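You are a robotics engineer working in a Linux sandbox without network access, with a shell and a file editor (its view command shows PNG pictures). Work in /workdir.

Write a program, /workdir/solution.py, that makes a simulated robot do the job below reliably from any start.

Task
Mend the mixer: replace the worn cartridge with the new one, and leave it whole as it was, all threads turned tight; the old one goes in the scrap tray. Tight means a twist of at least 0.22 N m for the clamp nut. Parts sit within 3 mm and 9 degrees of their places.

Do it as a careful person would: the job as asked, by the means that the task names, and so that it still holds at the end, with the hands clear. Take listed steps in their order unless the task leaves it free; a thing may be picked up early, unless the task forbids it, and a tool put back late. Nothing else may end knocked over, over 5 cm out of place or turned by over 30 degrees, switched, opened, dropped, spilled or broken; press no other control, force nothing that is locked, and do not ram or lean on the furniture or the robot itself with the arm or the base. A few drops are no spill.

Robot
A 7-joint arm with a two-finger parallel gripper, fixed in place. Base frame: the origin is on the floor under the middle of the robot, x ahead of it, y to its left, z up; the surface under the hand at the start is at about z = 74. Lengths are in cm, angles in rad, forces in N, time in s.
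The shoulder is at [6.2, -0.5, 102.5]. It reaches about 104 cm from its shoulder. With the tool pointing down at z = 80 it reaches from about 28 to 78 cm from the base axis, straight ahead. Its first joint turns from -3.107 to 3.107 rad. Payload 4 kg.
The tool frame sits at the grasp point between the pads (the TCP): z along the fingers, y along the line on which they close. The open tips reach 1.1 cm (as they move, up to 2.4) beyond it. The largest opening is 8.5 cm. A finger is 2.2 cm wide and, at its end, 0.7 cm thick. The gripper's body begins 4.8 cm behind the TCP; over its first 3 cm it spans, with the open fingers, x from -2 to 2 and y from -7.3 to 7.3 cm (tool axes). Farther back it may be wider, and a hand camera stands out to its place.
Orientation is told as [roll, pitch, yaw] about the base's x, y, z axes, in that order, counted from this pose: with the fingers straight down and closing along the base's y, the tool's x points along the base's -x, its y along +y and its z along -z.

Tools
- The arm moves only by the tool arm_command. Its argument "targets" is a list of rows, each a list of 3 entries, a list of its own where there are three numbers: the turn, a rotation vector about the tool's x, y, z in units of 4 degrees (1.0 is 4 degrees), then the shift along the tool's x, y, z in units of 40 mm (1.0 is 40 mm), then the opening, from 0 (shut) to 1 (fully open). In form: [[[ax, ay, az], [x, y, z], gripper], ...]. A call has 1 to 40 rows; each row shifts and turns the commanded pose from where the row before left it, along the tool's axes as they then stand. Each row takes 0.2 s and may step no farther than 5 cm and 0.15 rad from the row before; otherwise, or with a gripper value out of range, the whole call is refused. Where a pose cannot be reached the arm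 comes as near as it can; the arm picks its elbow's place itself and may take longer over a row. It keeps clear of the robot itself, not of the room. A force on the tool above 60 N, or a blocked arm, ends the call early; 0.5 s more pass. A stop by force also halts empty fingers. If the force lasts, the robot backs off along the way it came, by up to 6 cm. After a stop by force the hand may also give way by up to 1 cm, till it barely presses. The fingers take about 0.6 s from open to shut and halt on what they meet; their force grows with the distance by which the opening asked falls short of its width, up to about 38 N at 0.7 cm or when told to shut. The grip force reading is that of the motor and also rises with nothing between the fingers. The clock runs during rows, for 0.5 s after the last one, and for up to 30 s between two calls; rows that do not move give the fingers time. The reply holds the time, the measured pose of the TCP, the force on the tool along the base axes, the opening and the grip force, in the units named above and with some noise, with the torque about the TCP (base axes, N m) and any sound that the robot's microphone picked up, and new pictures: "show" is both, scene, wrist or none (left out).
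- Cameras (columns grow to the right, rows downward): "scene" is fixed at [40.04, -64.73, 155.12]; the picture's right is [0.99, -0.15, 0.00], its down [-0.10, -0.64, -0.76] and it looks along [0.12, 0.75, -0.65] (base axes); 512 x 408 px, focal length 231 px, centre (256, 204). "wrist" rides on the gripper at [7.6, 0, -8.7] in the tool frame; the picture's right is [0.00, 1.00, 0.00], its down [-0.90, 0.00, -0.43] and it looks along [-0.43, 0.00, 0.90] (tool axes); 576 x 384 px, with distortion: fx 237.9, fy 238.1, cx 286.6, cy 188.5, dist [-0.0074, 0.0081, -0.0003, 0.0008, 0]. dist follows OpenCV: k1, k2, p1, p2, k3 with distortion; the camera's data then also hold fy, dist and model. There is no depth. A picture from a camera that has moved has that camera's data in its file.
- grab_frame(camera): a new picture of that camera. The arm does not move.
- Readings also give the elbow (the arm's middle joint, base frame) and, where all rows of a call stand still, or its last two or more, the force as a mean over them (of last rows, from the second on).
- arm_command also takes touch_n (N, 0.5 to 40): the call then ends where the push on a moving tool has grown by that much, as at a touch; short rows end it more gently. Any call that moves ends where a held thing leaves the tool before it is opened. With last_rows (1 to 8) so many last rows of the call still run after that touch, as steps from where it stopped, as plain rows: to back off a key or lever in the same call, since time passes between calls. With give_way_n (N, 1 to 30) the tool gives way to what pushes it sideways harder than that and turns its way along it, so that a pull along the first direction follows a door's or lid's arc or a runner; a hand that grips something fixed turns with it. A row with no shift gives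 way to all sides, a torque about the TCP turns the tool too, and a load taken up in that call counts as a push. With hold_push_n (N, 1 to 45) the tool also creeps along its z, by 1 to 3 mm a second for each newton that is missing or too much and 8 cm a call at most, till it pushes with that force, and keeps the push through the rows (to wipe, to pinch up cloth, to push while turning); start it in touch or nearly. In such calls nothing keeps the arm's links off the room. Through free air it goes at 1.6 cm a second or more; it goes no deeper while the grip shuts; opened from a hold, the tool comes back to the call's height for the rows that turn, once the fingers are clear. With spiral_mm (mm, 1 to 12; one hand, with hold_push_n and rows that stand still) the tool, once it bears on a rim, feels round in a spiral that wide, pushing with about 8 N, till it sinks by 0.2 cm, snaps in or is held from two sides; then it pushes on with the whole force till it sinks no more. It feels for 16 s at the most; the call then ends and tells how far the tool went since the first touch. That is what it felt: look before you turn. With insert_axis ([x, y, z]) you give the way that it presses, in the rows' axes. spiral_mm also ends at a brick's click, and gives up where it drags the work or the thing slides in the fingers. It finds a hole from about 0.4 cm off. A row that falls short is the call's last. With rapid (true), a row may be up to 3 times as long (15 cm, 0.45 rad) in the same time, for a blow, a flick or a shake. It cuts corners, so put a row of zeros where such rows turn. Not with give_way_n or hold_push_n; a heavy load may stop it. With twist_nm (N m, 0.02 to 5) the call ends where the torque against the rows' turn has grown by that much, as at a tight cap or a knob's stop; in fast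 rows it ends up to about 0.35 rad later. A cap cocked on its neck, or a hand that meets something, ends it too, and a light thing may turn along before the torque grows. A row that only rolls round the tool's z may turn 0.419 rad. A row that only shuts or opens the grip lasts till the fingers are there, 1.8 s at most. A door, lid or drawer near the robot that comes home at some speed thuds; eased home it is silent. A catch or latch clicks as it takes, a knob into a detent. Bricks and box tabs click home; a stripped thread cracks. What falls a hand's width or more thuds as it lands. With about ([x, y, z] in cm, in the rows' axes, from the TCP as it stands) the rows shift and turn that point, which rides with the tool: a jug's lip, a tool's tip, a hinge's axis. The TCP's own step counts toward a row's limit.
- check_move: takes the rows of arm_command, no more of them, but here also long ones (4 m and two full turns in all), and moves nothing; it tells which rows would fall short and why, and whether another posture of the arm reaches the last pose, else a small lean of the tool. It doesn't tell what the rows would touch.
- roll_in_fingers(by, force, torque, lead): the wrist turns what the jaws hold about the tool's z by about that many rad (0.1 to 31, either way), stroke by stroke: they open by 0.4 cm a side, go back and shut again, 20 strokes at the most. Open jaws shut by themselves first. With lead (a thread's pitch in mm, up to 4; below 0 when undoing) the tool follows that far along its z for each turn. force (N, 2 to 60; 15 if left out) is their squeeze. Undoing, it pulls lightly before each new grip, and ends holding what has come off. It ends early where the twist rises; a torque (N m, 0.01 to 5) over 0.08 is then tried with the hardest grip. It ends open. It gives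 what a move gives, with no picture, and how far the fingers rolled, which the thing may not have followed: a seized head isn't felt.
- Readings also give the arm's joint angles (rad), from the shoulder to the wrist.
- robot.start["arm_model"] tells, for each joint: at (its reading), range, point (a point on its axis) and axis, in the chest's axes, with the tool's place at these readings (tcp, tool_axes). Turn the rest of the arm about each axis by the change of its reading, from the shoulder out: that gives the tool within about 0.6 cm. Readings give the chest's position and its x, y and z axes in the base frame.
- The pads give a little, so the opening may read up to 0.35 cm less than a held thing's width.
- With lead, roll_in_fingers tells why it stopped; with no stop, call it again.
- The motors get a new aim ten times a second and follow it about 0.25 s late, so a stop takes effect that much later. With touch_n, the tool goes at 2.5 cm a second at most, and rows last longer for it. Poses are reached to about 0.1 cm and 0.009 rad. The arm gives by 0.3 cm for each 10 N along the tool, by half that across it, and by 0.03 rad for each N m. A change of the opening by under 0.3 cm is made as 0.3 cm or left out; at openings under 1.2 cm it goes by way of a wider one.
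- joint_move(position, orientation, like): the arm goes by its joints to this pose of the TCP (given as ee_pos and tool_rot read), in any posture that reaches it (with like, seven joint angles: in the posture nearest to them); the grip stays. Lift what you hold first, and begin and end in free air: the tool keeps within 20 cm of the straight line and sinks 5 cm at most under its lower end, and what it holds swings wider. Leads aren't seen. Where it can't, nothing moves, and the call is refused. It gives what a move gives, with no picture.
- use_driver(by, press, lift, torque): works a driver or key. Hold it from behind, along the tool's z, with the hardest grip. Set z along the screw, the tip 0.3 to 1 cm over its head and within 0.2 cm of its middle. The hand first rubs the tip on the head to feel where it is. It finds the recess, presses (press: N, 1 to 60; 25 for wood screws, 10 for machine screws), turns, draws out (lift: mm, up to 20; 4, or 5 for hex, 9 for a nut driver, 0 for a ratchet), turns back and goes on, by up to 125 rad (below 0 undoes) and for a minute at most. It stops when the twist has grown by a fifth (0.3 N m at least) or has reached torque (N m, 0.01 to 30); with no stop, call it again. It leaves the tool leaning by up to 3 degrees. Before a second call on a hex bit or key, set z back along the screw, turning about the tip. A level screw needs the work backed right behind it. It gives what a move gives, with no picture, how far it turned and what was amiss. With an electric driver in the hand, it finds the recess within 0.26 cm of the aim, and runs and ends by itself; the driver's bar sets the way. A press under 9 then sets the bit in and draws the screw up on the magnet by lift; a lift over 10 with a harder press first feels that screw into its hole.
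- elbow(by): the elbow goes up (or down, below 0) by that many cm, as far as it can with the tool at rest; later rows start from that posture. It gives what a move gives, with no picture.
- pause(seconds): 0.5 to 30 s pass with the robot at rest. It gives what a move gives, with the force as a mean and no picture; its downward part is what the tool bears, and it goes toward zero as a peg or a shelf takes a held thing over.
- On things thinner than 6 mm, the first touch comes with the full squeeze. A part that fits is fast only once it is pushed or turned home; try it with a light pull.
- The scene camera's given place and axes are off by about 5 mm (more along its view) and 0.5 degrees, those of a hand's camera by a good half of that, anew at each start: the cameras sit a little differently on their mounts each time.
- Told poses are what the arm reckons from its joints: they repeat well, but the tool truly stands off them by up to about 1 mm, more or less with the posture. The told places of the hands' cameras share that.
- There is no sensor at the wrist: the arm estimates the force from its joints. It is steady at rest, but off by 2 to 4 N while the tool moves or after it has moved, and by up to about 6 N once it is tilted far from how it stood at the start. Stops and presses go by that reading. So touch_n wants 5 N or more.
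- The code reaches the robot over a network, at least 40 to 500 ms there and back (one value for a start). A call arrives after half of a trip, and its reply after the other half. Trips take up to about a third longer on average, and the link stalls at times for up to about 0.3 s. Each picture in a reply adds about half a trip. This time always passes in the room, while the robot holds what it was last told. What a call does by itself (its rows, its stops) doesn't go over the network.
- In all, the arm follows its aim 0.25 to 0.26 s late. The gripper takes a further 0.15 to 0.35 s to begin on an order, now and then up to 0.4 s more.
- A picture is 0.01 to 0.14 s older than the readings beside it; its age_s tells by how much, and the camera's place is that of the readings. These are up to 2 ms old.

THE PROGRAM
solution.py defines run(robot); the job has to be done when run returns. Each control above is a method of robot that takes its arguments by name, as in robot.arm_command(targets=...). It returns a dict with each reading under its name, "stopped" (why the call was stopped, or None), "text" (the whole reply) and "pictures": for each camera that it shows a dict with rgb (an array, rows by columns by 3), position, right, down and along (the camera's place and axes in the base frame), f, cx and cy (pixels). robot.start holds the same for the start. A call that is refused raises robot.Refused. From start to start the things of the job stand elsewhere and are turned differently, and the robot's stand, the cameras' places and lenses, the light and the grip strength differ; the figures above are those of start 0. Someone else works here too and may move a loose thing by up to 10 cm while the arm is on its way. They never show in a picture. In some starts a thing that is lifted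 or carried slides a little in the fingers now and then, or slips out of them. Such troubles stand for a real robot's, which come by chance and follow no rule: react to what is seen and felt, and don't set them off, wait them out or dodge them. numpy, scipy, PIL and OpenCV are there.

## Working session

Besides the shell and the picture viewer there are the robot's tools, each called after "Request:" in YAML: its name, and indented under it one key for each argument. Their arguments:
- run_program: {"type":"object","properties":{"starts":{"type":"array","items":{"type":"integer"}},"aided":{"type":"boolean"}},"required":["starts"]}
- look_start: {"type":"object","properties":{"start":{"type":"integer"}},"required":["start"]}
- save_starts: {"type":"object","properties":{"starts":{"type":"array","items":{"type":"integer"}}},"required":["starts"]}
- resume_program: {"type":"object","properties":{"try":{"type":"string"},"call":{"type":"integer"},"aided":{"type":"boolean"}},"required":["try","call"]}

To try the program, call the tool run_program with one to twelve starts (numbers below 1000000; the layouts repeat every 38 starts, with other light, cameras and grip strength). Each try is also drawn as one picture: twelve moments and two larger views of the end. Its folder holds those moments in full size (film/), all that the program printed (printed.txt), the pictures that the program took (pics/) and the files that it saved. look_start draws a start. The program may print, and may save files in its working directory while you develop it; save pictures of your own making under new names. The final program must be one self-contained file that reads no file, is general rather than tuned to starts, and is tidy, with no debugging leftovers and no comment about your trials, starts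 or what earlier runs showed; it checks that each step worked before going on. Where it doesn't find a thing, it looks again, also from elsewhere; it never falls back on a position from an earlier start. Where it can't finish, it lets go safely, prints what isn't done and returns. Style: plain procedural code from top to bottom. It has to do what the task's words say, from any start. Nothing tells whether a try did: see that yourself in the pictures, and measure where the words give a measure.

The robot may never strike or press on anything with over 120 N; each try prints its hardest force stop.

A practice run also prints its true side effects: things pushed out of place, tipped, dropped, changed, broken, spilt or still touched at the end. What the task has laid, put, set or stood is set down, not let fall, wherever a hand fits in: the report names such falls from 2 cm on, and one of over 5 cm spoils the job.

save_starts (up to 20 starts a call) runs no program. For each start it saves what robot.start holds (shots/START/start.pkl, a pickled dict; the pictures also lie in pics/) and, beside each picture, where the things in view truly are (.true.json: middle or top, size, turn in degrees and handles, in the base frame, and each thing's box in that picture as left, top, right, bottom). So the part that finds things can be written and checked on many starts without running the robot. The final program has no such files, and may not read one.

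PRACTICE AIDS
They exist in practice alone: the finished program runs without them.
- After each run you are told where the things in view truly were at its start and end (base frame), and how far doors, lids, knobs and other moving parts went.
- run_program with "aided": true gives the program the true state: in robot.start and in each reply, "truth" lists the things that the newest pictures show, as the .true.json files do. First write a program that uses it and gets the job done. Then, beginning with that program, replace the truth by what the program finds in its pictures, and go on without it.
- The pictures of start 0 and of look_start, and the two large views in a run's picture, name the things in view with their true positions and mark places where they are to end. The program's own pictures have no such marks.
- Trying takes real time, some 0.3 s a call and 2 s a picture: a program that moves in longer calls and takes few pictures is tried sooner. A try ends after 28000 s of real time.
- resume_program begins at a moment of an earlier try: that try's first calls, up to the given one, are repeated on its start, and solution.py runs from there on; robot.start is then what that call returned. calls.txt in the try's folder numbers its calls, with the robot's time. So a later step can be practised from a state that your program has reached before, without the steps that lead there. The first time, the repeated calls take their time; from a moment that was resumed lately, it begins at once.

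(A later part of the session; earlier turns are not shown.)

View /tmp/a.png

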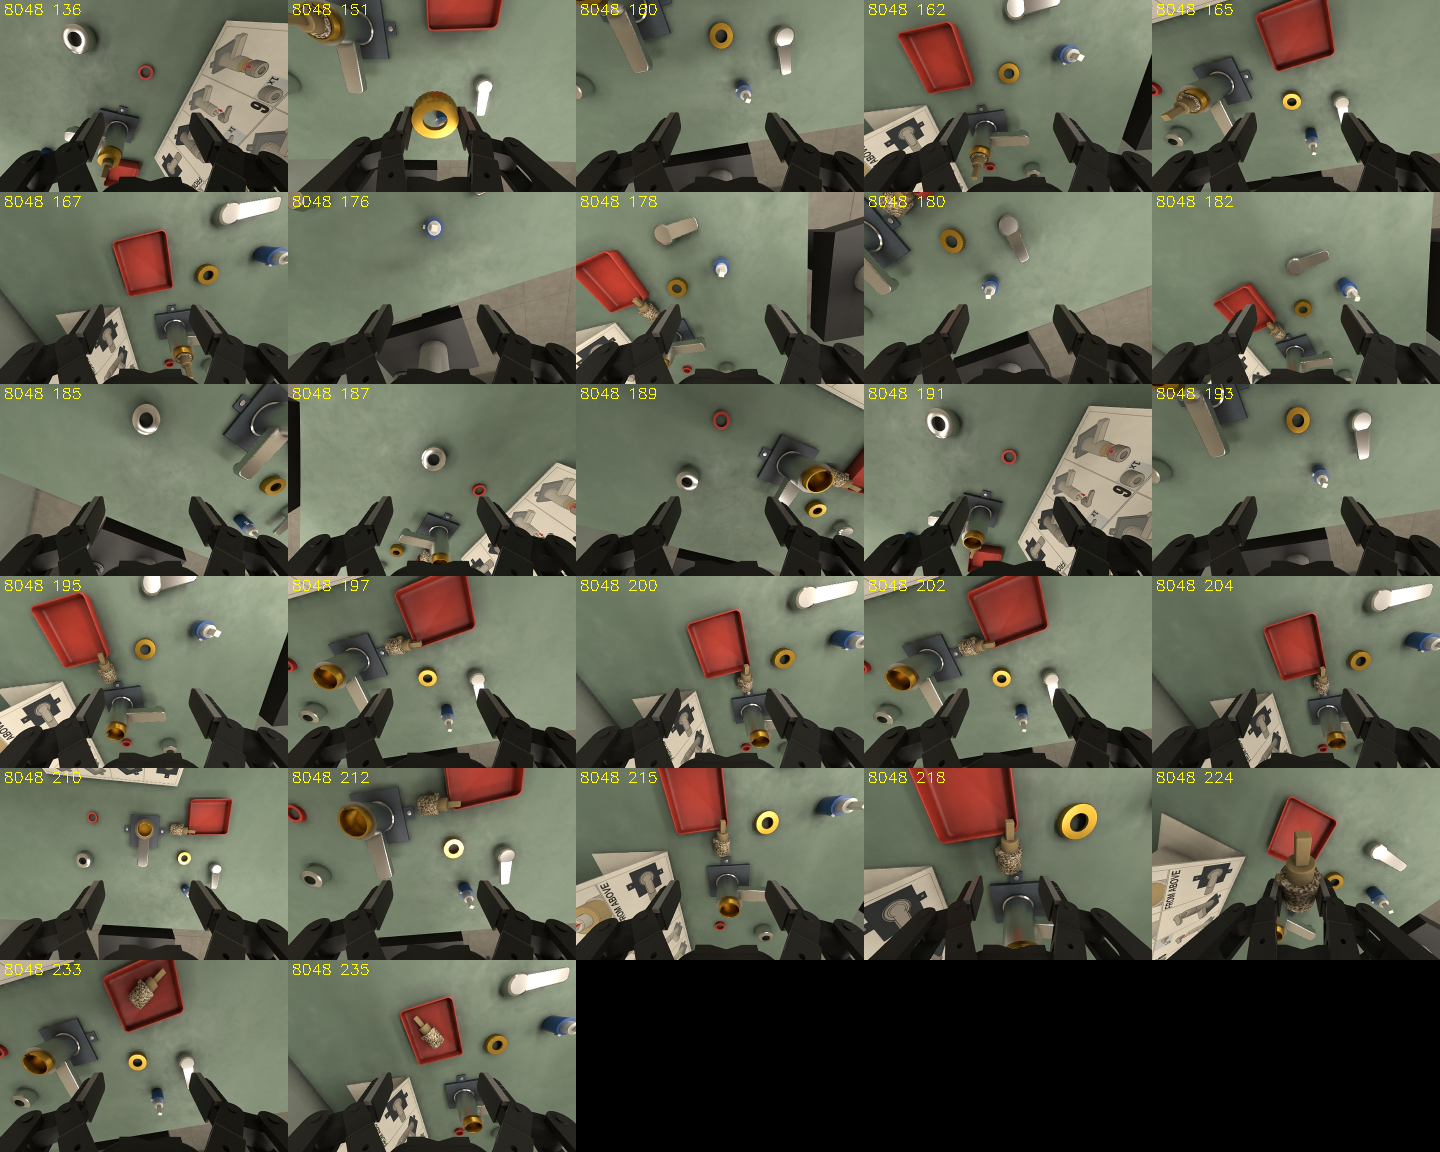

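```bash
cd /workdir && md5sum solution.py && wc -l solution.py && grep -n -i -E "truth|open\(|pickle|imwrite|DEV|start [0-9]|debug" solution.py | head; python -c "import ast,sys; ast.parse(open('solution.py').read()); print('ok')"
```

```text
83b24d192ddcbe010eb5635c4023f6c2  solution.py
1292 solution.py
ok
```

```bash
cd /workdir && sed -n 1,430p solution.py
```

```text
"""Mend the mixer: strip it, scrap the worn cartridge, fit the new one and build it up again.

Lengths are in cm and angles in rad. A pose is a 4 x 4 matrix in the base frame. A part's own frame has
its origin in the middle of its foot, z up its axis and x toward the back of the mixer, away from the spout.
"""
from contextlib import suppress
from itertools import product
from operator import attrgetter, itemgetter
from types import SimpleNamespace

import cv2
import numpy as np
from numpy.linalg import inv, norm
from scipy.spatial.transform import Rotation

TABLE = 74.0                            # height of the table top
TRAVEL = 19.5                           # tool height over the table at which it and its load clear the mixer
HIGH = 35.0                             # tool height for an overview
LOW = 7.0                               # tool height for carrying a part across bare table
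SHOULDER = np.array([6.2, 0.0, 102.5])
UPPER_ARM, FOREARM, HAND = 42.1, 31.4, 31.0
DRAW_BACK = 4.0                         # how far the hand draws back from what it has put down
HEADROOM = 4.0                          # free height under the spout
UP = np.array([0.0, 0.0, 1.0])
NUT_PITCH_MM, NUT_TORQUE = 2, 0.35
MAP_HALF, MAP_CELL = 60, 0.5            # the map of the table round the mixer
ON_TABLE = (1e-4, 1e-4, 0.1, 0.5, 0.5, 1e-3)    # how far the turn and place of a thing on the table may be off
# the wide views of a search: bearing from the mixer's, reach, and outward lean of the hand
LOOKOUTS = [(0, 50, 0.2), (0, 36, 0.2), (-0.45, 50, 0.2), (0.45, 50, 0.2), (0, 62, 0.2),
            (-0.8, 40, 0.2), (0.8, 40, 0.2), (-0.35, 62, 0.5), (0.35, 62, 0.5)]

GREEN, SLATE, PALE, RED, BRASS, BLUE, HOLE, OTHER, UNSEEN = range(9)
# log(red / green) and log(blue / green) of each colour, once the table's green is scaled to grey
HUES = [(GREEN, 0, 0), (SLATE, 0.07, 0.2), (PALE, 0.15, 0.04), (PALE, 0.28, -0.22),
        (RED, 0.7, 0.05), (BRASS, 0.36, -0.8), (BLUE, -0.15, 0.5)]

state = SimpleNamespace()               # the robot, its last reading and what is known of the scene


# ---------------------------------------------------------------- geometry

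def rigid(turn=(0, 0, 0), shift=(0, 0, 0)):
    pose = np.eye(4)
    pose[:3, :3] = Rotation.from_rotvec(turn).as_matrix()
    pose[:3, 3] = shift
    return pose


def apply(pose, points):
    return np.asarray(points) @ pose[:3, :3].T + pose[:3, 3]


def shifted(pose, shift):
    pose = pose.copy()
    pose[:3, 3] += shift
    return pose


def unit(vector):
    return np.asarray(vector) / norm(vector)


def level(angle):
    return np.array([np.cos(angle), np.sin(angle), 0])


def heading(pose):
    return np.arctan2(pose[1, 0], pose[0, 0])


def bearing(place):
    return np.arctan2(place[1] - SHOULDER[1], place[0] - SHOULDER[0])


def reach_of(place):
    return norm((place - SHOULDER)[:2])


def lean_of(tool):
    return np.arccos(min(-tool[2, 2], 1))


def wrap(angle):
    return (angle + np.pi) % (2 * np.pi) - np.pi


def turns(count):
    return np.arange(count) * 2 * np.pi / count


def drum(*profile, y=0.0):
    """Corners of a round body, from pairs of radius and height."""
    a = turns(48)
    return np.vstack([np.column_stack([r * np.cos(a), y + r * np.sin(a), z + 0 * a]) for r, z in profile])


def slab(*sections, y=0.0):
    """Corners of a body along x, from sections of x, half width, bottom and top."""
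    return np.array([(x, y + side * half, z) for x, half, *heights in sections
                     for side in (-1, 1) for z in heights])


def raised(shape, height):
    return [(colour, corners + height * UP) for colour, corners in shape]


def corners_of(shape):
    return np.vstack([corners for _, corners in shape])


def resting(shape, up, place, headings):
    """Poses of a shape that lies at a place with its own direction `up` upward, one for each heading."""
    pose = rigid(Rotation.align_vectors([UP], [unit(up)])[0].as_rotvec())
    pose[2, 3] = -apply(pose, corners_of(shape))[:, 2].min()
    return [rigid(angle * UP, place) @ pose for angle in headings]


# ---------------------------------------------------------------- the things of the job
# A shape is a list of convex pieces, each with its colour.

def cartridge(colour):
    return [(colour, drum((1.75, 0), (1.75, 3.75))), (PALE, drum((1.15, 3.75), (1.15, 5.3))),
            (PALE, slab((0.48, 0.48, 5.3, 7.75), (-0.48, 0.48, 5.3, 7.75))),
            (PALE, slab((1.7, 0.34, 3.2, 3.75), (2.05, 0.34, 3.2, 3.75)))]


LEVER = [(PALE, drum((1.95, 0), (1.95, 2.5), (1.7, 2.75))),
         (PALE, slab((-1.6, 1.35, 2.15, 2.65), (-7.1, 1.05, 2.95, 3.4), (-7.38, 0.75, 2.95, 3.4))),
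         (HOLE, slab((0.52, 0.52, -0.01), (-0.52, 0.52, -0.01)))]
LEVER_TOP = [(PALE, drum((1.6, 2.75))), (PALE, slab((-1, 1.35, 2.6), (-7.05, 0.98, 3.25), (-7.35, 0.7, 3.25)))]
DOME = [(PALE, drum((2.74, 0), (2.74, 2.3), (2.6, 3.1), (1.8, 3.27))), (HOLE, drum((1.28, 3.28)))]
RING = [(RED, drum((1.7, 0), (1.7, 0.95))), (HOLE, drum((1.2, 0.96)))]
NUT = [(BRASS, drum((2.35, 0), (2.35, 1.65))), (HOLE, drum((1.2, 1.66)))]
TRAY_FLOOR, PLATE_TOP = 0.4, 0.8
TRAY = [(RED, slab((5.3, 6.3, 0, TRAY_FLOOR), (-5.3, 6.3, 0, TRAY_FLOOR)))]
TRAY += [(RED, slab((5.4 * side, 6.4, 0, 3), (5.1 * side, 6.4, 0, 3))) for side in (-1, 1)]
TRAY += [(RED, slab((5.4, 0.15, 0, 3), (-5.4, 0.15, 0, 3), y=y)) for y in (-6.25, 6.25)]
PLATE = [(SLATE, slab((5, 5.04, 0, PLATE_TOP), (-6.04, 5.04, 0, PLATE_TOP)))]
PLATE += [(SLATE, slab((1.14, 1.12, 0, 0.37), (-1.14, 1.12, 0, 0.37), y=y)) for y in (-6.1, 6.1)]
PLATE += [(PALE, drum((0.46, 0.6), y=y)) for y in (-6.24, 6.24)]
SPOUT = slab((-2, 1.8, 4.2, 6.8), (-11.7, 1.5, 4.4, 7.6))
BODY = [(OTHER, drum((3.2, 0.8), (2.8, 9.5), (2.2, 10.7))), (OTHER, SPOUT)]
MIXER = PLATE + BODY + [(OTHER, corners) for _, corners in raised(DOME[:1], 9.5) + raised(LEVER[:2], 12.85)]
OPENED_MIXER = PLATE + BODY + [(BRASS, drum((2.32, 11.3))), (RED, drum((1.7, 11.3), (1.7, 12.3))),
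                               (PALE, drum((1.2, 12.31))), raised(cartridge(PALE), 7.0)[2]]


def rest(up, across, centre, depth, width, then=None, spins=1, spares=(), face=None):
    """A way in which a part lies, and how it is gripped then; all in the part's frame.

    The fingers close along `across` on `centre`, which is `depth` beyond the TCP and `width` wide. The grip
    fits `spins` ways round the part's axis. `then` is turned upward next, on the way to standing upright.
    `spares` are rougher grips, which serve only to move the part aside. `face` is all that shows of a chrome
    part when its sides mirror the table.
    """
    return SimpleNamespace(up=unit(up), across=unit(across), centre=np.array(centre, float), depth=depth,
                           width=width, then=then, spins=spins, spares=spares, face=face)


def round_rests(height, depth, width):
    middle = (0, 0, height)
    return [rest(UP, (0, 1, 0), middle, depth, width, spins=12),
            rest((1, 0, 0), (0, 1, 0), middle, depth, width, then=(0.4, 0, 0.92)),
            rest(-UP, (0, 1, 0), middle, depth, width, then=(1, 0, 0), spins=12)]


STANDING_STEM = rest(UP, (0, 1, 0), (0, 0, 6.55), 1.3, 1.24, spins=12)      # by its faces or by its corners
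LYING_STEM = rest((1, 0, 0), (0, 1, 0), (0, 0, 6.8), 1.3, 1.24)
LYING_FOOT = rest((1, 0, 0), (0, 1, 0), (0, 0, 0.6), 1.6, 3.5)
HANDLE = rest(UP, (0, 1, 0), (-5, 0, 2.5), 1.7, 2.45)
CARTRIDGE_RESTS = [rest(UP, (0, 1, 0), (0, 0, 6.55), 1.3, 1.0, spins=4, spares=[STANDING_STEM]),
                   rest((1, 0, 0), (0, 1, 0), (0, 0, 1.9), 1.4, 3.5, then=UP, spares=[LYING_STEM, LYING_FOOT])]
LEVER_RESTS = [rest(UP, (0, 1, 0), (0, 0, 1.4), 1.4, 4.0, spares=[HANDLE], face=LEVER_TOP),
               rest((0.45, 0, 0.89), (0, 1, 0), (0, 0, 1.7), 1.4, 4.0, then=UP, spares=[HANDLE], face=LEVER_TOP),
               rest((-0.08, 0, -1), (1, 0, 0), (0, 0, 0.8), 1.85, 4.0, then=(0, 1, 0), spares=[HANDLE])]
LEVER_RESTS += [rest((0.13, side, 0), (0.14, 0, 1), (-4.2, 0, 2.8), 1.3, 0.6, then=(-0.12, 0.45 * side, 0.89))
                for side in (-1, 1)]


def loose(shape, rests, seat=0.0, entry=0.0, top=0.0, straddle=0.0, push=8):
    """A loose thing. The first of its rests is the upright one.

    In the mixer its foot is at the height `seat`, and it starts to bear `entry` above that. It is pressed home
    with `push` N on its `top`, by the fingertips held `straddle` apart.
    """
    return SimpleNamespace(shape=shape, rests=rests, seat=seat, entry=entry, top=top, straddle=straddle, push=push)


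PARTS = {
    'lever': loose(LEVER, LEVER_RESTS, seat=12.85, top=2.8),
    'trim dome': loose(DOME, round_rests(1.5, 1.1, 5.5), seat=9.5, entry=0.1, top=3.27, straddle=2.8, push=40),
    'limit ring': loose(RING, round_rests(0.55, 2.0, 3.4)[:2], seat=11.3, top=0.95, straddle=2.7),
    'clamp nut': loose(NUT, round_rests(0.85, 1.65, 4.75), seat=9.6, entry=0.6, top=1.65, straddle=3.0),
    'worn cartridge': loose(cartridge(PALE), CARTRIDGE_RESTS, seat=7.0, top=7.75),
    'new cartridge': loose(cartridge(BLUE), CARTRIDGE_RESTS, seat=7.0, entry=2.7, top=7.75, push=30),
    'scrap tray': loose(TRAY, [rest(UP, (0, 1, 0), (0, 0, 0), 0, 0)]),
}


# ---------------------------------------------------------------- pictures

def table_colour(rgb, first):
    """The table's colour in a picture. It is the greenest large area in this one and the camera's first one."""
    both = np.array([cv2.blur(np.float32(image), (5, 5))[::3, ::3] for image in (rgb, first)])
    greenness = np.where(both[..., 1] > 35, both[..., 1] / (both[..., 0] + 1), 0)
    table = np.isclose(greenness, np.percentile(greenness, 90, method='nearest'), rtol=0.06)
    return np.median(both[0][table[0]] if table[0].mean() > 0.05 else both[table], axis=0)


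def prepared(reply, camera):
    """A picture with its camera's pose, a colour class for each pixel and tones for finding edges."""
    picture = reply['pictures'][camera]
    rgb = picture['rgb'].astype(np.float32)
    table = table_colour(rgb, state.robot.start['pictures'][camera]['rgb'])
    light = np.log(cv2.GaussianBlur(rgb, (0, 0), 0.7) / table + 0.04)
    redness, blueness = light[..., 0] - light[..., 1], light[..., 2] - light[..., 1]
    nearest = np.argmin([1.7 * (redness - r) ** 2 + (blueness - b) ** 2 for _, r, b in HUES], axis=0)
    colours = np.uint8([hue[0] for hue in HUES])[nearest]
    colours[(colours == SLATE) & (light[..., 1] > 0)] = PALE
    colours[(colours == PALE) & (cv2.dilate(np.uint8(colours == RED), np.ones((5, 5))) > 0)] = GREEN    # blurred edges
    if camera == 'wrist':
        colours[228:] = UNSEEN          # the fingers fill the lower part of its view
    pose = np.eye(4)
    pose[:3] = np.column_stack([picture[key] for key in ('right', 'down', 'along', 'position')])
    tones = rgb * (130 / table[1]) @ np.float32([[0.35, 1.5, 0], [0.45, -1.5, -1], [0.2, 0, 1]])
    return dict(picture, pose=pose, colours=colours, tones=tones, hidden=np.zeros_like(colours))


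def eye_of(view):
    return (view['pose'] @ state.camera)[:3, 3]


def in_front(view, points):
    return apply(inv(view['pose']), points)[:, 2].min() > 1


def project(view, points):
    """Pixels of points in the base frame."""
    seen = apply(inv(view['pose'] @ state.camera), points)
    x, y = np.moveaxis(seen[..., :2] / np.maximum(seen[..., 2:], 0.01), -1, 0)
    k1, k2, p1, p2, k3 = view.get('dist', np.zeros(5))
    r2 = np.minimum(x * x + y * y, 4)
    swell = 1 + r2 * (k1 + r2 * (k2 + r2 * k3))
    x, y = (x * swell + 2 * p1 * x * y + p2 * (r2 + 2 * x * x),
            y * swell + 2 * p2 * x * y + p1 * (r2 + 2 * y * y))
    return np.stack([view['f'] * x + view['cx'], view.get('fy', view['f']) * y + view['cy']], axis=-1)


def sample(image, pixels, outside=0, how=cv2.INTER_NEAREST):
    pixels = np.clip(pixels, -9, 9999).astype(np.float32)
    return cv2.remap(image, pixels, None, how, borderValue=outside)


def table_grid(centre, half, cell):
    steps = np.arange(-round(half / cell), round(half / cell) + 1) * cell
    x, y = np.meshgrid(centre[0] + steps, centre[1] + steps)
    return np.dstack([x, y, TABLE + 0 * x])


def fill(image, pixels, value):
    """Fills the convex hull of some pixels and gives the hull's corners by their numbers."""
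    hull = cv2.convexHull(pixels.astype(np.float32), returnPoints=False)[:, 0]
    cv2.fillConvexPoly(image, np.round(np.clip(pixels[hull], -9999, 9999) * 16).astype(np.int32), value, shift=4)
    return hull


def far_to_near(shape, pose, eye):
    """The pieces in the order of painting. A round hole shows from both ends of the part."""
    eye = apply(inv(pose), eye)
    end_on = abs(unit(eye)[2]) > 0.85
    return sorted(shape, key=lambda piece: 0 if end_on and piece[0] == HOLE and len(piece[1]) > 4
                  else -norm(piece[1].mean(axis=0) - eye))


def match(view, shape, poses, radius, cell=0.2):
    """Slides each pose over the table, up to `radius`, and gives (score, pose) where the colours agree best."""
    eye, corners = eye_of(view), corners_of(shape)

    def shadow(points):
        return (eye + (points - eye) * (eye[2] - TABLE) / (eye[2] - points[:, 2:]))[:, :2]

    shadows = shadow(np.vstack([apply(pose, corners) for pose in poses]))
    centre = (shadows.min(axis=0) + shadows.max(axis=0)) / 2
    half, reach = round((abs(shadows - centre).max() + 1.5) / cell), round(radius / cell)
    seen = sample(view['colours'], project(view, table_grid(centre, (half + reach) * cell, cell)), UNSEEN)
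    best = -1, poses[0]
    for pose in poses:
        pieces = far_to_near(shape, pose, eye)
        label = np.zeros((2 * half + 1, 2 * half + 1), np.uint8)
        for number, (_, points) in enumerate(pieces, 1):
            fill(label, (shadow(apply(pose, points)) - centre) / cell + half, number)
        gap = cv2.distanceTransform(np.uint8(label == 0), cv2.DIST_L2, 3) * cell
        areas = [(GREEN, (gap > 0.2) & (gap < 1.2))]
        areas += [(colour, label == number) for number, (colour, _) in enumerate(pieces, 1) if colour < HOLE]
        stamps = {}
        for colour, area in areas:
            stamps[colour] = stamps.get(colour, 0) + np.float32(area / np.sqrt(max(area.sum(), 1)))
        scores = np.prod([cv2.matchTemplate(np.float32(seen == colour), stamp, cv2.TM_CCORR) / max(stamp.sum(), 1e-6)
                          for colour, stamp in stamps.items()], axis=0)
        _, score, _, spot = cv2.minMaxLoc(cv2.GaussianBlur(scores, (0, 0), 0.7))
        if score > best[0]:
            nearer = (eye[2] - apply(pose, corners)[:, 2].mean()) / (eye[2] - TABLE)
            best = score, shifted(pose, [*(np.subtract(spot, reach) * cell * nearer), 0])
    return best


def outline(view, shape, pose):
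    """Points on the edges that a shape shows in a view (in its own frame), and their normals in the picture."""
    pieces = far_to_near(shape, pose, eye_of(view))
    label = np.zeros(view['colours'].shape, np.uint8)
    found = []
    for number, (_, corners) in enumerate(pieces, 1):
        pixels = project(view, apply(pose, corners))
        hull = fill(label, pixels, number)
        hull = np.append(hull, hull[0])
        length = np.append(0, np.cumsum(norm(np.diff(pixels[hull], axis=0), axis=1)))
        along = np.arange(0, min(length[-1], 1500), 1.5)
        points = np.column_stack([np.interp(along, length, values) for values in corners[hull].T])
        side = np.diff(pixels[hull], axis=0)[np.searchsorted(length, along, 'right') - 1]
        found.append((points, side[:, ::-1] * [1, -1] / norm(side, axis=1, keepdims=True), number + 0 * along))
    points, normals, own = (np.concatenate(values) for values in zip(*found))
    own, pixels = own.astype(int), project(view, apply(pose, points))
    inside, outside = (sample(label, (pixels + step * normals)[None], 255)[0] for step in (-1.5, 1.5))
    colours = np.full(256, GREEN)
    colours[1:len(pieces) + 1] = [colour for colour, _ in pieces]
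    shown = (inside == own) & (outside < own) & (colours[outside] != colours[own]) & (colours[own] != OTHER)
    shown &= sample(view['hidden'], pixels[None])[0] == 0
    return points[shown], normals[shown]


def edge_slopes(view, pixels, normals):
    """How sharply the picture changes across edge points."""
    ahead, behind = (sample(view['tones'], pixels + step * normals[:, None], 0, cv2.INTER_CUBIC) for step in (1, -1))
    return norm(ahead - behind, axis=2)


def nearest_edges(view, pixels, normals, reach, slide):
    """For points of an outline, the nearest edge in the picture and a weight for its clearness.

    With `slide`, the outline as a whole is first slid by up to so many pixels to where it fits best.
    """
    if slide:
        shifts = np.mgrid[-slide:slide + 1, -slide:slide + 1].reshape(2, -1).T
        fits = np.minimum(edge_slopes(view, pixels[:, None] + shifts, normals), 50).sum(axis=0)
        pixels = pixels + shifts[fits.argmax()]
    steps = np.arange(-reach - 0.25, reach + 0.3, 0.25)
    slopes = edge_slopes(view, pixels[:, None] + normals[:, None] * steps[:, None], normals)
    before, here, after, steps = slopes[:, :-2], slopes[:, 1:-1], slopes[:, 2:], steps[1:-1]
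    merit = np.where((here >= before) & (here > after), np.sqrt(here) * np.exp(-0.5 * (steps / reach) ** 2), 0)
    peak = np.arange(len(pixels)), merit.argmax(axis=1)
    bend = np.maximum(2 * here[peak] - before[peak] - after[peak], 1e-3)
    offsets = steps[peak[1]] + np.clip(0.125 * (after[peak] - before[peak]) / bend, -0.2, 0.2)
    return pixels + offsets[:, None] * normals, np.clip((here[peak] - 4) / 20, 0, 1) * (merit[peak] > 0)


def fit(views, shape, pose, spread, slide=0, calibrate=False):
    """Moves a shape till its outline lies on the edges in the views; gives the share that does, and the pose.

    `spread` is how far the pose may be off: turns about and shifts along the base's x, y and z.
    With `calibrate`, the camera's error on its mount is fitted too and kept.
    """
    spread, camera = np.append(spread, [0.004] * 3 + [0.3] * 3 if calibrate else []), state.camera

    def posed(guess):
        change = guess * spread
        if calibrate:
            state.camera = camera @ rigid(change[6:9], change[9:])
        return rigid(change[:3], pose[:3, 3] + change[3:6]) @ shifted(pose, -pose[:3, 3])

    def misses(guess):
        moved = posed(guess)
        return np.concatenate([((project(view, apply(moved, points)) - edges) * normals).sum(axis=1)
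                               for view, points, normals, edges, _ in found])

    guess = np.zeros(len(spread))
    for reach in (3.5, 2.5, 2, 1.5, 1.5):
        moved, found = posed(guess), []
        for view in views:
            points, normals = outline(view, shape, moved)
            if len(points):
                pixels = project(view, apply(moved, points))
                found.append((view, points, normals, *nearest_edges(view, pixels, normals, reach, slide)))
        if not found:
            return 0, pose
        miss, clearness = misses(guess), np.concatenate([entry[-1] for entry in found])
        slopes = np.column_stack([misses(guess + 1e-3 * step) - miss for step in np.eye(len(guess))]) / 1e-3
        step, weights, slide = 0 * guess, clearness / 4, 0
        for _ in range(8):
            step = -np.linalg.solve(slopes.T @ (slopes * weights[:, None]) + np.eye(len(guess)),
                                    slopes.T @ (weights * miss) + guess)
            weights = clearness / 4 / (1 + ((miss + slopes @ step) / (0.35 * reach)) ** 2) ** 2
        guess = guess + step
    return np.mean(clearness * (abs(misses(guess)) < 1)), posed(guess)


# ---------------------------------------------------------------- the arm

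class Setback(Exception):
    """A step has not worked, and may be tried again."""


def hand_at(position, yaw, pitch=0.0, roll=0.0):
    tool = rigid(shift=position)
    tool[:3, :3] = Rotation.from_euler('xyz', [roll, pitch, yaw]).as_matrix() * [-1, 1, -1]
    return tool


def coordinates(tool, twist=0.0):
    """Position, yaw, pitch and roll of a tool pose, the yaw unwound to suit that twist of the last joint."""
    roll, pitch, yaw = Rotation.from_matrix(tool[:3, :3] * [-1, 1, -1]).as_euler('xyz')
    middle = bearing(tool[:3, 3]) + np.pi + twist
    return np.array([*tool[:3, 3], middle + wrap(yaw - middle), pitch, roll])


def measured():
    return hand_at(state.reading['ee_pos'], *state.reading['tool_rot'][::-1])


def turn_of(pose):
    return Rotation.from_matrix(pose[:3, :3]).as_rotvec()


def note(reply, aim=None):
    """Keeps a reply, and the estimate of the commanded pose, from which the next rows will count."""
    state.reading = dict(reply, ee_pos=reply['ee_pos'] - state.sag * UP)
    if aim is None or reply['stopped'] or norm(state.reading['ee_pos'] - aim[:3, 3]) > 0.2:
        state.aim = measured()
    else:
        error = inv(aim) @ measured()
        state.aim = aim @ rigid(0.35 * turn_of(error), 0.35 * error[:3, 3])
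```

Request:
run_program:
  starts: [8059,8060,8061,8062,8063,8064,8065,8066,8067,8068,8069,8070]
  aided: false

```text
start 8059: the program ran to its end; ended at 818 s after 267 calls; force stops 0; side effects: none; picture: runs/072_start8059/film.png
truly, at the start (base frame, cm): new cartridge middle [51.7, 2.5, 77.9], turned 108.0 degrees; mixer lever middle [59.7, 9.0, 88.6], turned -90.0 degrees; trim dome middle [62.5, 9.0, 85.2], turned -90.0 degrees; scrap tray top [60.5, -21.0, 74.4], turned -90.0 degrees
truly, at the end (base frame, cm): mixer lever middle [59.8, 9.1, 88.6], turned -90.0 degrees; trim dome middle [62.5, 9.0, 85.2], turned -90.0 degrees; worn cartridge middle [60.5, -21.1, 78.3], turned -120.0 degrees; scrap tray top [60.5, -21.0, 74.4], turned -90.0 degrees; scrap tray middle [60.5, -21.0, 75.5], turned -90.0 degrees; mixer leaflet middle [85.7, 13.4, 87.3], turned -74.0 degrees
The mixer is mended.

start 8060: the program ran to its end; ended at 736 s after 265 calls; force stops 0; side effects: none; picture: runs/072_start8060/film.png
truly, at the start (base frame, cm): new cartridge middle [54.3, -20.7, 77.9], turned 83.0 degrees; mixer lever middle [59.7, 4.0, 88.6], turned -90.0 degrees; trim dome middle [62.5, 4.0, 85.2], turned -90.0 degrees; scrap tray top [69.4, -12.3, 74.4], turned 177.0 degrees
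truly, at the end (base frame, cm): mixer lever middle [59.8, 4.0, 88.6], turned -90.0 degrees; trim dome middle [62.5, 4.0, 85.2], turned -90.0 degrees; worn cartridge middle [69.7, -12.5, 78.3], turned -150.0 degrees; scrap tray top [69.4, -12.3, 74.4], turned 177.0 degrees; scrap tray middle [69.4, -12.3, 75.5], turned 177.0 degrees
The mixer is mended.

start 8061: the program ran to its end; ended at 914 s after 300 calls; force stops 0; side effects: none; picture: runs/072_start8061/film.png
truly, at the start (base frame, cm): new cartridge middle [64.3, 2.6, 77.9], turned 164.0 degrees; mixer lever middle [59.7, 19.0, 88.6], turned -90.0 degrees; trim dome middle [62.5, 19.0, 85.2], turned -90.0 degrees; scrap tray top [52.6, 0.2, 74.4], turned 97.0 degrees; scrap tray middle [52.6, 0.2, 75.5], turned 97.0 degrees
truly, at the end (base frame, cm): mixer lever middle [59.8, 19.1, 88.6], turned -90.0 degrees; trim dome middle [62.5, 19.0, 85.2], turned -91.0 degrees; worn cartridge middle [52.7, 0.1, 78.3], turned -90.0 degrees; scrap tray top [52.6, 0.2, 74.4], turned 97.0 degrees; scrap tray middle [52.6, 0.2, 75.5], turned 97.0 degrees; mixer leaflet middle [82.7, 25.5, 87.3], turned -87.0 degrees
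Setback: the fingers have missed the limit ring.
The mixer is mended.

start 8062: the program ran to its end; ended at 793 s after 266 calls; force stops 0; side effects: none; picture: runs/072_start8062/film.png
truly, at the start (base frame, cm): new cartridge middle [61.7, -12.8, 77.9], turned 143.0 degrees; mixer lever middle [59.7, 4.0, 88.6], turned -90.0 degrees; trim dome middle [62.5, 4.0, 85.2], turned -90.0 degrees; scrap tray top [60.5, -26.0, 74.4], turned -90.0 degrees; scrap tray middle [60.5, -26.0, 75.5], turned -90.0 degrees
truly, at the end (base frame, cm): mixer lever middle [59.8, 4.0, 88.6], turned -90.0 degrees; trim dome middle [62.5, 4.0, 85.2], turned -90.0 degrees; worn cartridge middle [60.5, -26.2, 78.3], turned -120.0 degrees; scrap tray top [60.5, -26.0, 74.4], turned -90.0 degrees; scrap tray middle [60.5, -26.0, 75.5], turned -90.0 degrees
The mixer is mended.

start 8063: the program ran to its end; ended at 801 s after 266 calls; force stops 0; side effects: none; picture: runs/072_start8063/film.png
truly, at the start (base frame, cm): new cartridge middle [59.0, -4.3, 77.9], turned -112.0 degrees; mixer lever middle [69.7, 4.0, 88.6], turned -90.0 degrees; trim dome middle [72.5, 4.0, 85.2], turned -90.0 degrees; scrap tray top [70.5, -26.0, 74.4], turned -90.0 degrees
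truly, at the end (base frame, cm): mixer lever middle [69.8, 4.0, 88.6], turned -90.0 degrees; trim dome middle [72.5, 4.0, 85.2], turned -90.0 degrees; worn cartridge middle [69.6, -26.0, 78.3], turned -120.0 degrees; scrap tray top [70.5, -26.0, 74.4], turned -90.0 degrees
The mixer is mended.

start 8064: the program ran to its end; ended at 766 s after 265 calls; force stops 0; side effects: none; picture: runs/072_start8064/film.png
truly, at the start (base frame, cm): new cartridge middle [75.5, 2.5, 77.9], turned 91.0 degrees; mixer lever middle [69.7, 19.0, 88.6], turned -90.0 degrees; trim dome middle [72.5, 19.0, 85.2], turned -90.0 degrees; scrap tray top [61.3, 8.5, 74.4], turned -162.0 degrees
truly, at the end (base frame, cm): mixer lever middle [69.8, 19.1, 88.6], turned -90.0 degrees; trim dome middle [72.5, 19.0, 85.2], turned -92.0 degrees; worn cartridge middle [61.5, 8.4, 78.3], turned -120.0 degrees; scrap tray top [61.3, 8.5, 74.4], turned -162.0 degrees; scrap tray middle [61.3, 8.5, 75.5], turned -162.0 degrees
The mixer is mended.

start 8065: the program ran to its end; ended at 1284 s after 496 calls; force stops 0; side effects: none; picture: runs/072_start8065/film.png
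truly, at the start (base frame, cm): new cartridge middle [67.9, -10.4, 77.9], turned 145.0 degrees; mixer lever middle [59.7, 4.0, 88.6], turned -90.0 degrees; trim dome middle [62.5, 4.0, 85.2], turned -90.0 degrees; scrap tray top [60.5, -26.0, 74.4], turned -90.0 degrees
truly, at the end (base frame, cm): mixer lever middle [59.8, 4.0, 88.6], turned -90.0 degrees; trim dome middle [62.5, 4.0, 85.2], turned -92.0 degrees; worn cartridge middle [60.6, -26.0, 78.3], turned -120.0 degrees; scrap tray top [60.5, -26.0, 74.4], turned -90.0 degrees; scrap tray middle [60.5, -26.0, 75.5], turned -90.0 degrees
Setback: the lever has slipped.
Setback: the limit ring has slipped.
Setback: the lever has slipped.
Setback: the lever has slipped.
Setback: the lever has slipped.
The mixer is mended.

start 8066: the program ran to its end; ended at 947 s after 307 calls; force stops 0; side effects: none; picture: runs/072_start8066/film.png
truly, at the start (base frame, cm): new cartridge middle [73.4, 13.8, 77.9], turned 169.0 degrees; mixer lever middle [69.7, 4.0, 88.6], turned -90.0 degrees; trim dome middle [72.5, 4.0, 85.2], turned -90.0 degrees; scrap tray top [61.6, -15.8, 74.4], turned 9.0 degrees
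truly, at the end (base frame, cm): mixer lever middle [69.8, 4.0, 88.6], turned -90.0 degrees; trim dome middle [72.5, 4.0, 85.2], turned -89.0 degrees; worn cartridge middle [61.7, -16.2, 78.3], turned -150.0 degrees; scrap tray top [61.6, -15.8, 74.4], turned 9.0 degrees; scrap tray middle [61.6, -15.8, 75.5], turned 9.0 degrees
Setback: the worn cartridge has not come off.
The mixer is mended.

start 8067: the program ran to its end; ended at 783 s after 291 calls; force stops 0; side effects: none; picture: runs/072_start8067/film.png
truly, at the start (base frame, cm): new cartridge middle [46.0, 1.2, 77.9], turned -50.0 degrees; mixer lever middle [59.7, 14.0, 88.6], turned -90.0 degrees; trim dome middle [62.5, 14.0, 85.2], turned -90.0 degrees; scrap tray top [69.4, 2.8, 74.4], turned 111.0 degrees
truly, at the end (base frame, cm): mixer lever middle [59.8, 14.0, 88.6], turned -90.0 degrees; trim dome middle [62.5, 14.0, 85.2], turned -90.0 degrees; worn cartridge middle [69.4, 2.8, 78.3], turned -90.0 degrees; scrap tray top [69.4, 2.8, 74.4], turned 111.0 degrees; scrap tray middle [69.4, 2.8, 75.5], turned 111.0 degrees
Setback: the fingers have missed the lever.
The mixer is mended.

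start 8068: the program ran to its end; ended at 864 s after 293 calls; force stops 0; side effects: none; picture: runs/072_start8068/film.png
truly, at the start (base frame, cm): new cartridge middle [63.3, -12.3, 77.9], turned 132.0 degrees; mixer lever middle [69.7, -1.0, 88.6], turned -90.0 degrees; trim dome middle [72.5, -1.0, 85.2], turned -90.0 degrees; scrap tray top [70.5, -31.0, 74.4], turned -90.0 degrees
truly, at the end (base frame, cm): mixer lever middle [69.8, -0.9, 88.6], turned -90.0 degrees; trim dome middle [72.5, -1.0, 85.2], turned -88.0 degrees; worn cartridge middle [68.5, -31.2, 78.3], turned -120.0 degrees; scrap tray top [70.5, -31.0, 74.4], turned -90.0 degrees
Setback: the fingers have missed the trim dome.
The mixer is mended.

start 8069: the program ran to its end; ended at 739 s after 271 calls; force stops 0; side effects: none; picture: runs/072_start8069/film.png
truly, at the start (base frame, cm): new cartridge middle [53.4, -7.4, 77.9], turned -58.0 degrees; mixer lever middle [59.7, -1.0, 88.6], turned -90.0 degrees; trim dome middle [62.5, -1.0, 85.2], turned -90.0 degrees; scrap tray top [64.9, -20.3, 74.4], turned 128.0 degrees
truly, at the end (base frame, cm): mixer lever middle [59.8, -1.0, 88.6], turned -90.0 degrees; trim dome middle [62.5, -1.0, 85.2], turned -84.0 degrees; worn cartridge middle [65.1, -20.3, 78.3], turned -90.0 degrees; scrap tray top [64.9, -20.3, 74.4], turned 128.0 degrees; scrap tray middle [64.9, -20.3, 75.5], turned 128.0 degrees
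The mixer is mended.

start 8070: the program ran to its end; ended at 850 s after 308 calls; force stops 0; side effects: none; picture: runs/072_start8070/film.png
truly, at the start (base frame, cm): new cartridge middle [65.9, -7.9, 77.9], turned -32.0 degrees; mixer lever middle [59.7, 4.0, 88.6], turned -90.0 degrees; trim dome middle [62.5, 4.0, 85.2], turned -90.0 degrees; scrap tray top [60.5, -26.0, 74.4], turned -90.0 degrees
truly, at the end (base frame, cm): mixer lever middle [59.8, 4.1, 88.6], turned -90.0 degrees; trim dome middle [62.5, 4.0, 85.2], turned -91.0 degrees; worn cartridge middle [60.5, -26.1, 78.3], turned -120.0 degrees; scrap tray top [60.5, -26.0, 74.4], turned -90.0 degrees; scrap tray middle [60.5, -26.0, 75.5], turned -90.0 degrees
Setback: the new cartridge has slipped.
The mixer is mended.
```

View /workdir/runs/072_start8065/film.png

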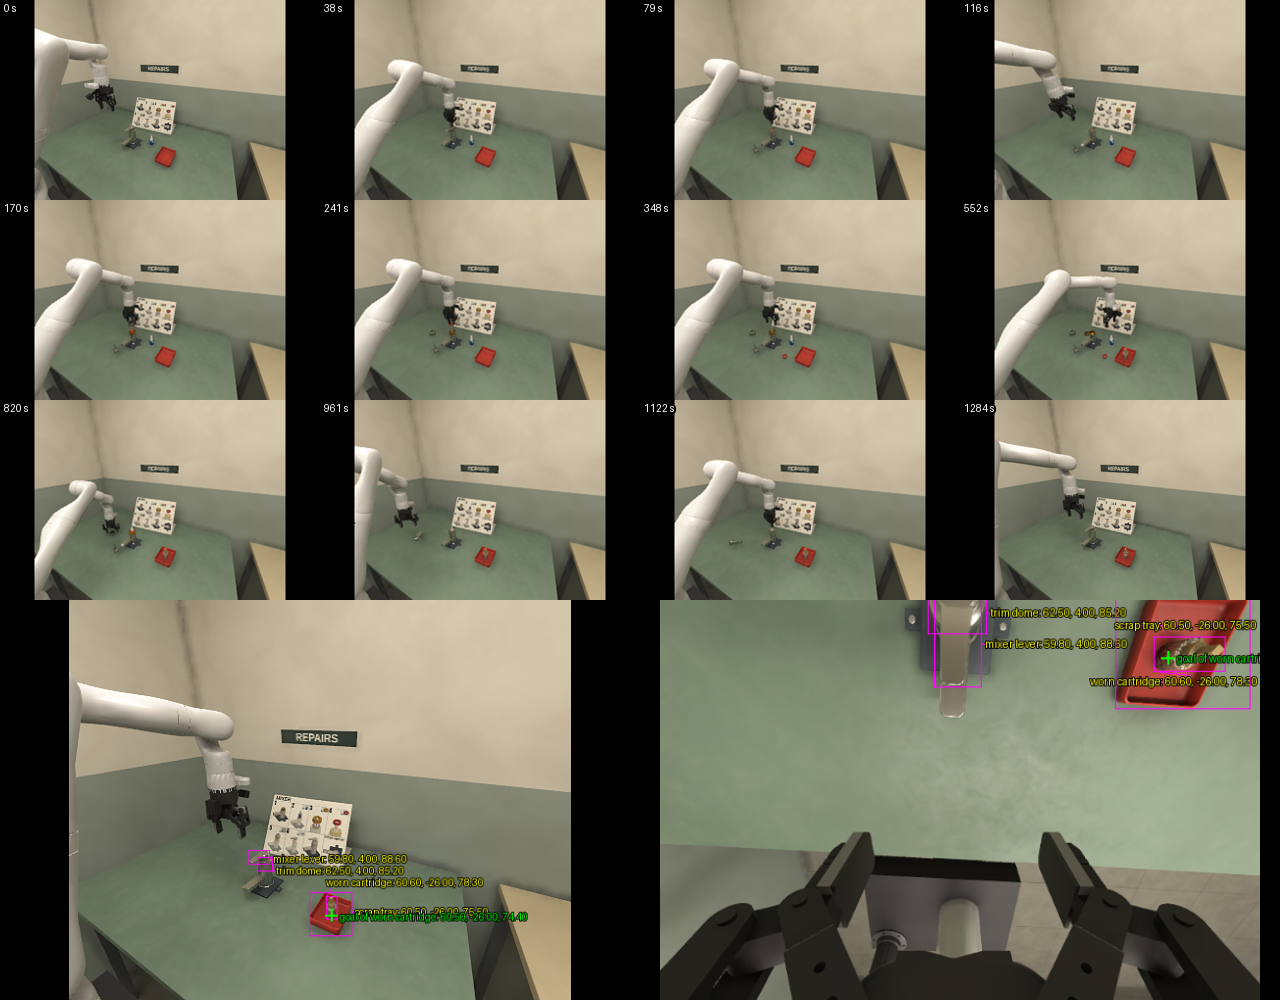

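```bash
cd /workdir && ls runs/072_start8065 runs/072_start8065/film; for d in runs/072_*; do echo $d; grep -n roll_in $d/calls.txt | cut -c1-220 | tail -4; done
```

```text
runs/072_start8065:
calls.txt
film
film.png
pics
printed.txt
solution.py

runs/072_start8065/film:
00_0s.png
01_38s.png
02_79s.png
03_116s.png
04_170s.png
05_241s.png
06_348s.png
07_552s.png
08_820s.png
09_961s.png
10_1122s.png
11_1284s.png
runs/072_start8059
115:115 335.1 s roll_in_fingers
116:116 354.9 s roll_in_fingers
190:190 599.5 s roll_in_fingers
191:191 637.5 s roll_in_fingers
runs/072_start8060
113:113 299.4 s roll_in_fingers
114:114 319.0 s roll_in_fingers
188:188 543.7 s roll_in_fingers
189:189 571.8 s roll_in_fingers
runs/072_start8061
115:115 345.4 s roll_in_fingers
116:116 365.0 s roll_in_fingers
191:191 617.9 s roll_in_fingers
192:192 646.0 s roll_in_fingers
runs/072_start8062
113:113 323.9 s roll_in_fingers
114:114 343.3 s roll_in_fingers
189:189 585.7 s roll_in_fingers
190:190 614.1 s roll_in_fingers
runs/072_start8063
113:113 316.2 s roll_in_fingers
114:114 352.2 s roll_in_fingers
189:189 585.7 s roll_in_fingers
190:190 623.6 s roll_in_fingers
runs/072_start8064
113:113 302.6 s roll_in_fingers
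114:114 339.6 s roll_in_fingers
188:188 561.4 s roll_in_fingers
189:189 600.8 s roll_in_fingers
runs/072_start8065
178:178 441.1 s roll_in_fingers
179:179 461.0 s roll_in_fingers
253:253 698.4 s roll_in_fingers
254:254 726.2 s roll_in_fingers
runs/072_start8066
113:113 337.5 s roll_in_fingers
114:114 373.9 s roll_in_fingers
230:230 718.4 s roll_in_fingers
231:231 756.9 s roll_in_fingers
runs/072_start8067
115:115 297.8 s roll_in_fingers
116:116 318.0 s roll_in_fingers
190:190 539.1 s roll_in_fingers
191:191 567.1 s roll_in_fingers
runs/072_start8068
113:113 334.1 s roll_in_fingers
114:114 353.9 s roll_in_fingers
188:188 590.3 s roll_in_fingers
189:189 628.1 s roll_in_fingers
runs/072_start8069
115:115 299.6 s roll_in_fingers
116:116 319.6 s roll_in_fingers
192:192 542.3 s roll_in_fingers
193:193 570.4 s roll_in_fingers
runs/072_start8070
113:113 312.3 s roll_in_fingers
114:114 331.7 s roll_in_fingers
231:231 650.1 s roll_in_fingers
232:232 678.2 s roll_in_fingers
```

```bash
cd /workdir && ls runs/072_start8066/pics | tr '\n' ' '; echo; sed -n 125,185p runs/072_start8066/calls.txt | tr '\n' ';'; echo; grep -n "has not come off" -B22 -A8 solution.py | sed -n 1,110p
python - <<'E'
import glob
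from PIL import Image, ImageDraw
ds=sorted(glob.glob('runs/072_*'))
W,H=480,300
s=Image.new('RGB',(W*3,H*4))
for i,d in enumerate(ds):
    im=Image.open(d+'/film.png').crop((70,700,570,1000)).resize((W,H))
    ImageDraw.Draw(im).text((4,4),d[-4:],fill=(255,0,0))
    s.paste(im,(i%3*W,i//3*H))
s.save('/tmp/ends072.png')
E
```

```text
000_scene.json 000_scene.png 000_wrist.json 000_wrist.png 003_wrist.json 003_wrist.png 005_wrist.json 005_wrist.png 007_wrist.json 007_wrist.png 010_wrist.json 010_wrist.png 013_wrist.json 013_wrist.png 015_wrist.json 015_wrist.png 018_wrist.json 018_wrist.png 020_wrist.json 020_wrist.png 023_wrist.json 023_wrist.png 035_wrist.json 035_wrist.png 037_wrist.json 037_wrist.png 040_wrist.json 040_wrist.png 042_wrist.json 042_wrist.png 045_wrist.json 045_wrist.png 048_wrist.json 048_wrist.png 057_wrist.json 057_wrist.png 068_wrist.json 068_wrist.png 070_wrist.json 070_wrist.png 080_wrist.json 080_wrist.png 090_wrist.json 090_wrist.png 092_wrist.json 092_wrist.png 096_wrist.json 096_wrist.png 098_wrist.json 098_wrist.png 100_wrist.json 100_wrist.png 103_wrist.json 103_wrist.png 105_wrist.json 105_wrist.png 107_wrist.json 107_wrist.png 110_wrist.json 110_wrist.png 112_wrist.json 112_wrist.png 114_wrist.json 114_wrist.png 124_wrist.json 124_wrist.png 133_wrist.json 133_wrist.png 135_wrist.json 135_wrist.png 150_wrist.json 150_wrist.png 159_wrist.json 159_wrist.png 161_wrist.json 161_wrist.png 163_wrist.json 163_wrist.png 166_wrist.json 166_wrist.png 174_wrist.json 174_wrist.png 177_wrist.json 177_wrist.png 179_wrist.json 179_wrist.png 181_wrist.json 181_wrist.png 183_wrist.json 183_wrist.png 185_wrist.json 185_wrist.png 188_wrist.json 188_wrist.png 190_wrist.json 190_wrist.png 192_wrist.json 192_wrist.png 194_wrist.json 194_wrist.png 196_wrist.json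 196_wrist.png 198_wrist.json 198_wrist.png 200_wrist.json 200_wrist.png 203_wrist.json 203_wrist.png 216_wrist.json 216_wrist.png 225_wrist.json 225_wrist.png 227_wrist.json 227_wrist.png 230_wrist.json 230_wrist.png 232_wrist.json 232_wrist.png 235_wrist.json 235_wrist.png 256_wrist.json 256_wrist.png 258_wrist.json 258_wrist.png 261_wrist.json 261_wrist.png 287_wrist.json 287_wrist.png 289_wrist.json 289_wrist.png 292_wrist.json 292_wrist.png 310_wrist.json 310_wrist.png 312_wrist.json 312_wrist.png 316_wrist.json 316_wrist.png 334_wrist.json 334_wrist.png 336_wrist.json 336_wrist.png 339_wrist.json 339_wrist.png 
125 407.5 s arm_command;126 407.8 s grab_frame;127 411.0 s arm_command;128 411.5 s grab_frame;129 414.7 s arm_command;130 415.0 s grab_frame;131 418.4 s arm_command;132 418.8 s grab_frame;133 423.2 s arm_command;134 427.9 s arm_command;135 429.7 s arm_command;136 434.9 s arm_command;137 437.2 s arm_command;138 438.8 s arm_command;139 440.5 s arm_command;140 440.8 s grab_frame;141 444.2 s arm_command;142 444.6 s grab_frame;143 448.4 s arm_command;144 448.8 s grab_frame;145 452.1 s arm_command;146 452.5 s grab_frame;147 459.8 s arm_command;148 460.2 s grab_frame;149 463.5 s arm_command;150 463.9 s grab_frame;151 467.7 s arm_command;152 468.1 s grab_frame;153 471.4 s arm_command;154 471.9 s grab_frame;155 475.9 s arm_command;156 476.3 s grab_frame;157 479.6 s arm_command;158 480.0 s grab_frame;159 483.2 s arm_command;160 483.6 s grab_frame;161 486.9 s arm_command;162 487.4 s grab_frame;163 491.3 s arm_command;164 491.7 s grab_frame;165 495.0 s arm_command;166 495.4 s grab_frame;167 499.8 s arm_command;168 501.5 s arm_command;169 504.8 s arm_command;170 506.2 s arm_command;171 507.9 s arm_command;172 510.0 s arm_command;173 514.5 s arm_command;174 516.2 s arm_command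;175 520.7 s arm_command;176 522.9 s arm_command;177 525.4 s arm_command;178 525.8 s grab_frame;179 527.9 s arm_command;180 531.8 s arm_command;181 536.4 s arm_command;182 538.1 s arm_command;183 540.8 s arm_command;184 542.5 s arm_command;185 544.4 s arm_command;
1096-    """Breaks the gripped nut loose, runs it up its thread and grips it again."""
1097-    load, state.load = state.load, None
1098-    if tight:
1099-        roll_nut(-3)
1100-    run_nut(-1)
1101-    stay(2)
1102-    state.load = load
1103-
1104-
1105-def take_off(name):
1106-    """Takes a part off the mixer. The arm pulls harder with the hand leaning, which is used on a part that sticks."""
1107-    way, high, nut = PARTS[name].rests[0], state.mounted.pop(name), name == 'clamp nut'
1108-    pose, lean = shifted(seat_of(name), high * UP), 0.6 if name in state.stuck and not nut else 0
1109-    tool = hand_at(apply(pose, way.centre) + 0.8 * lean * UP, heading(state.mixer) + np.pi, lean)
1110-    tool = drawn_back(tool, way.depth)
1111-    travel(tool, clearing(way.width))
1112-    grasp(name, tool, pose, way.width, UP)
1113-    if nut:
1114-        unscrew(tight=high < 0.5)
1115-    if move(aloft(state.aim), step=0.25, touch_n=12 if nut else 40):
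1116-        state.stuck.add(name)
1117-        let_go(way.width)
1118:        raise Setback(f'the {name} has not come off')
1119-
1120-
1121-def feel_top(name, push=0):
1122-    """Feels for a part on the mixer with the fingertips, and presses it if asked; gives how high it sits."""
1123-    part = PARTS[name]
1124-    tool = hand_at(seat_of(name)[:3, 3] + (part.top + fingertips(part.straddle)) * UP, heading(state.mixer) + np.pi)
1125-    travel(tool, part.straddle)
1126-    stay(4)
```

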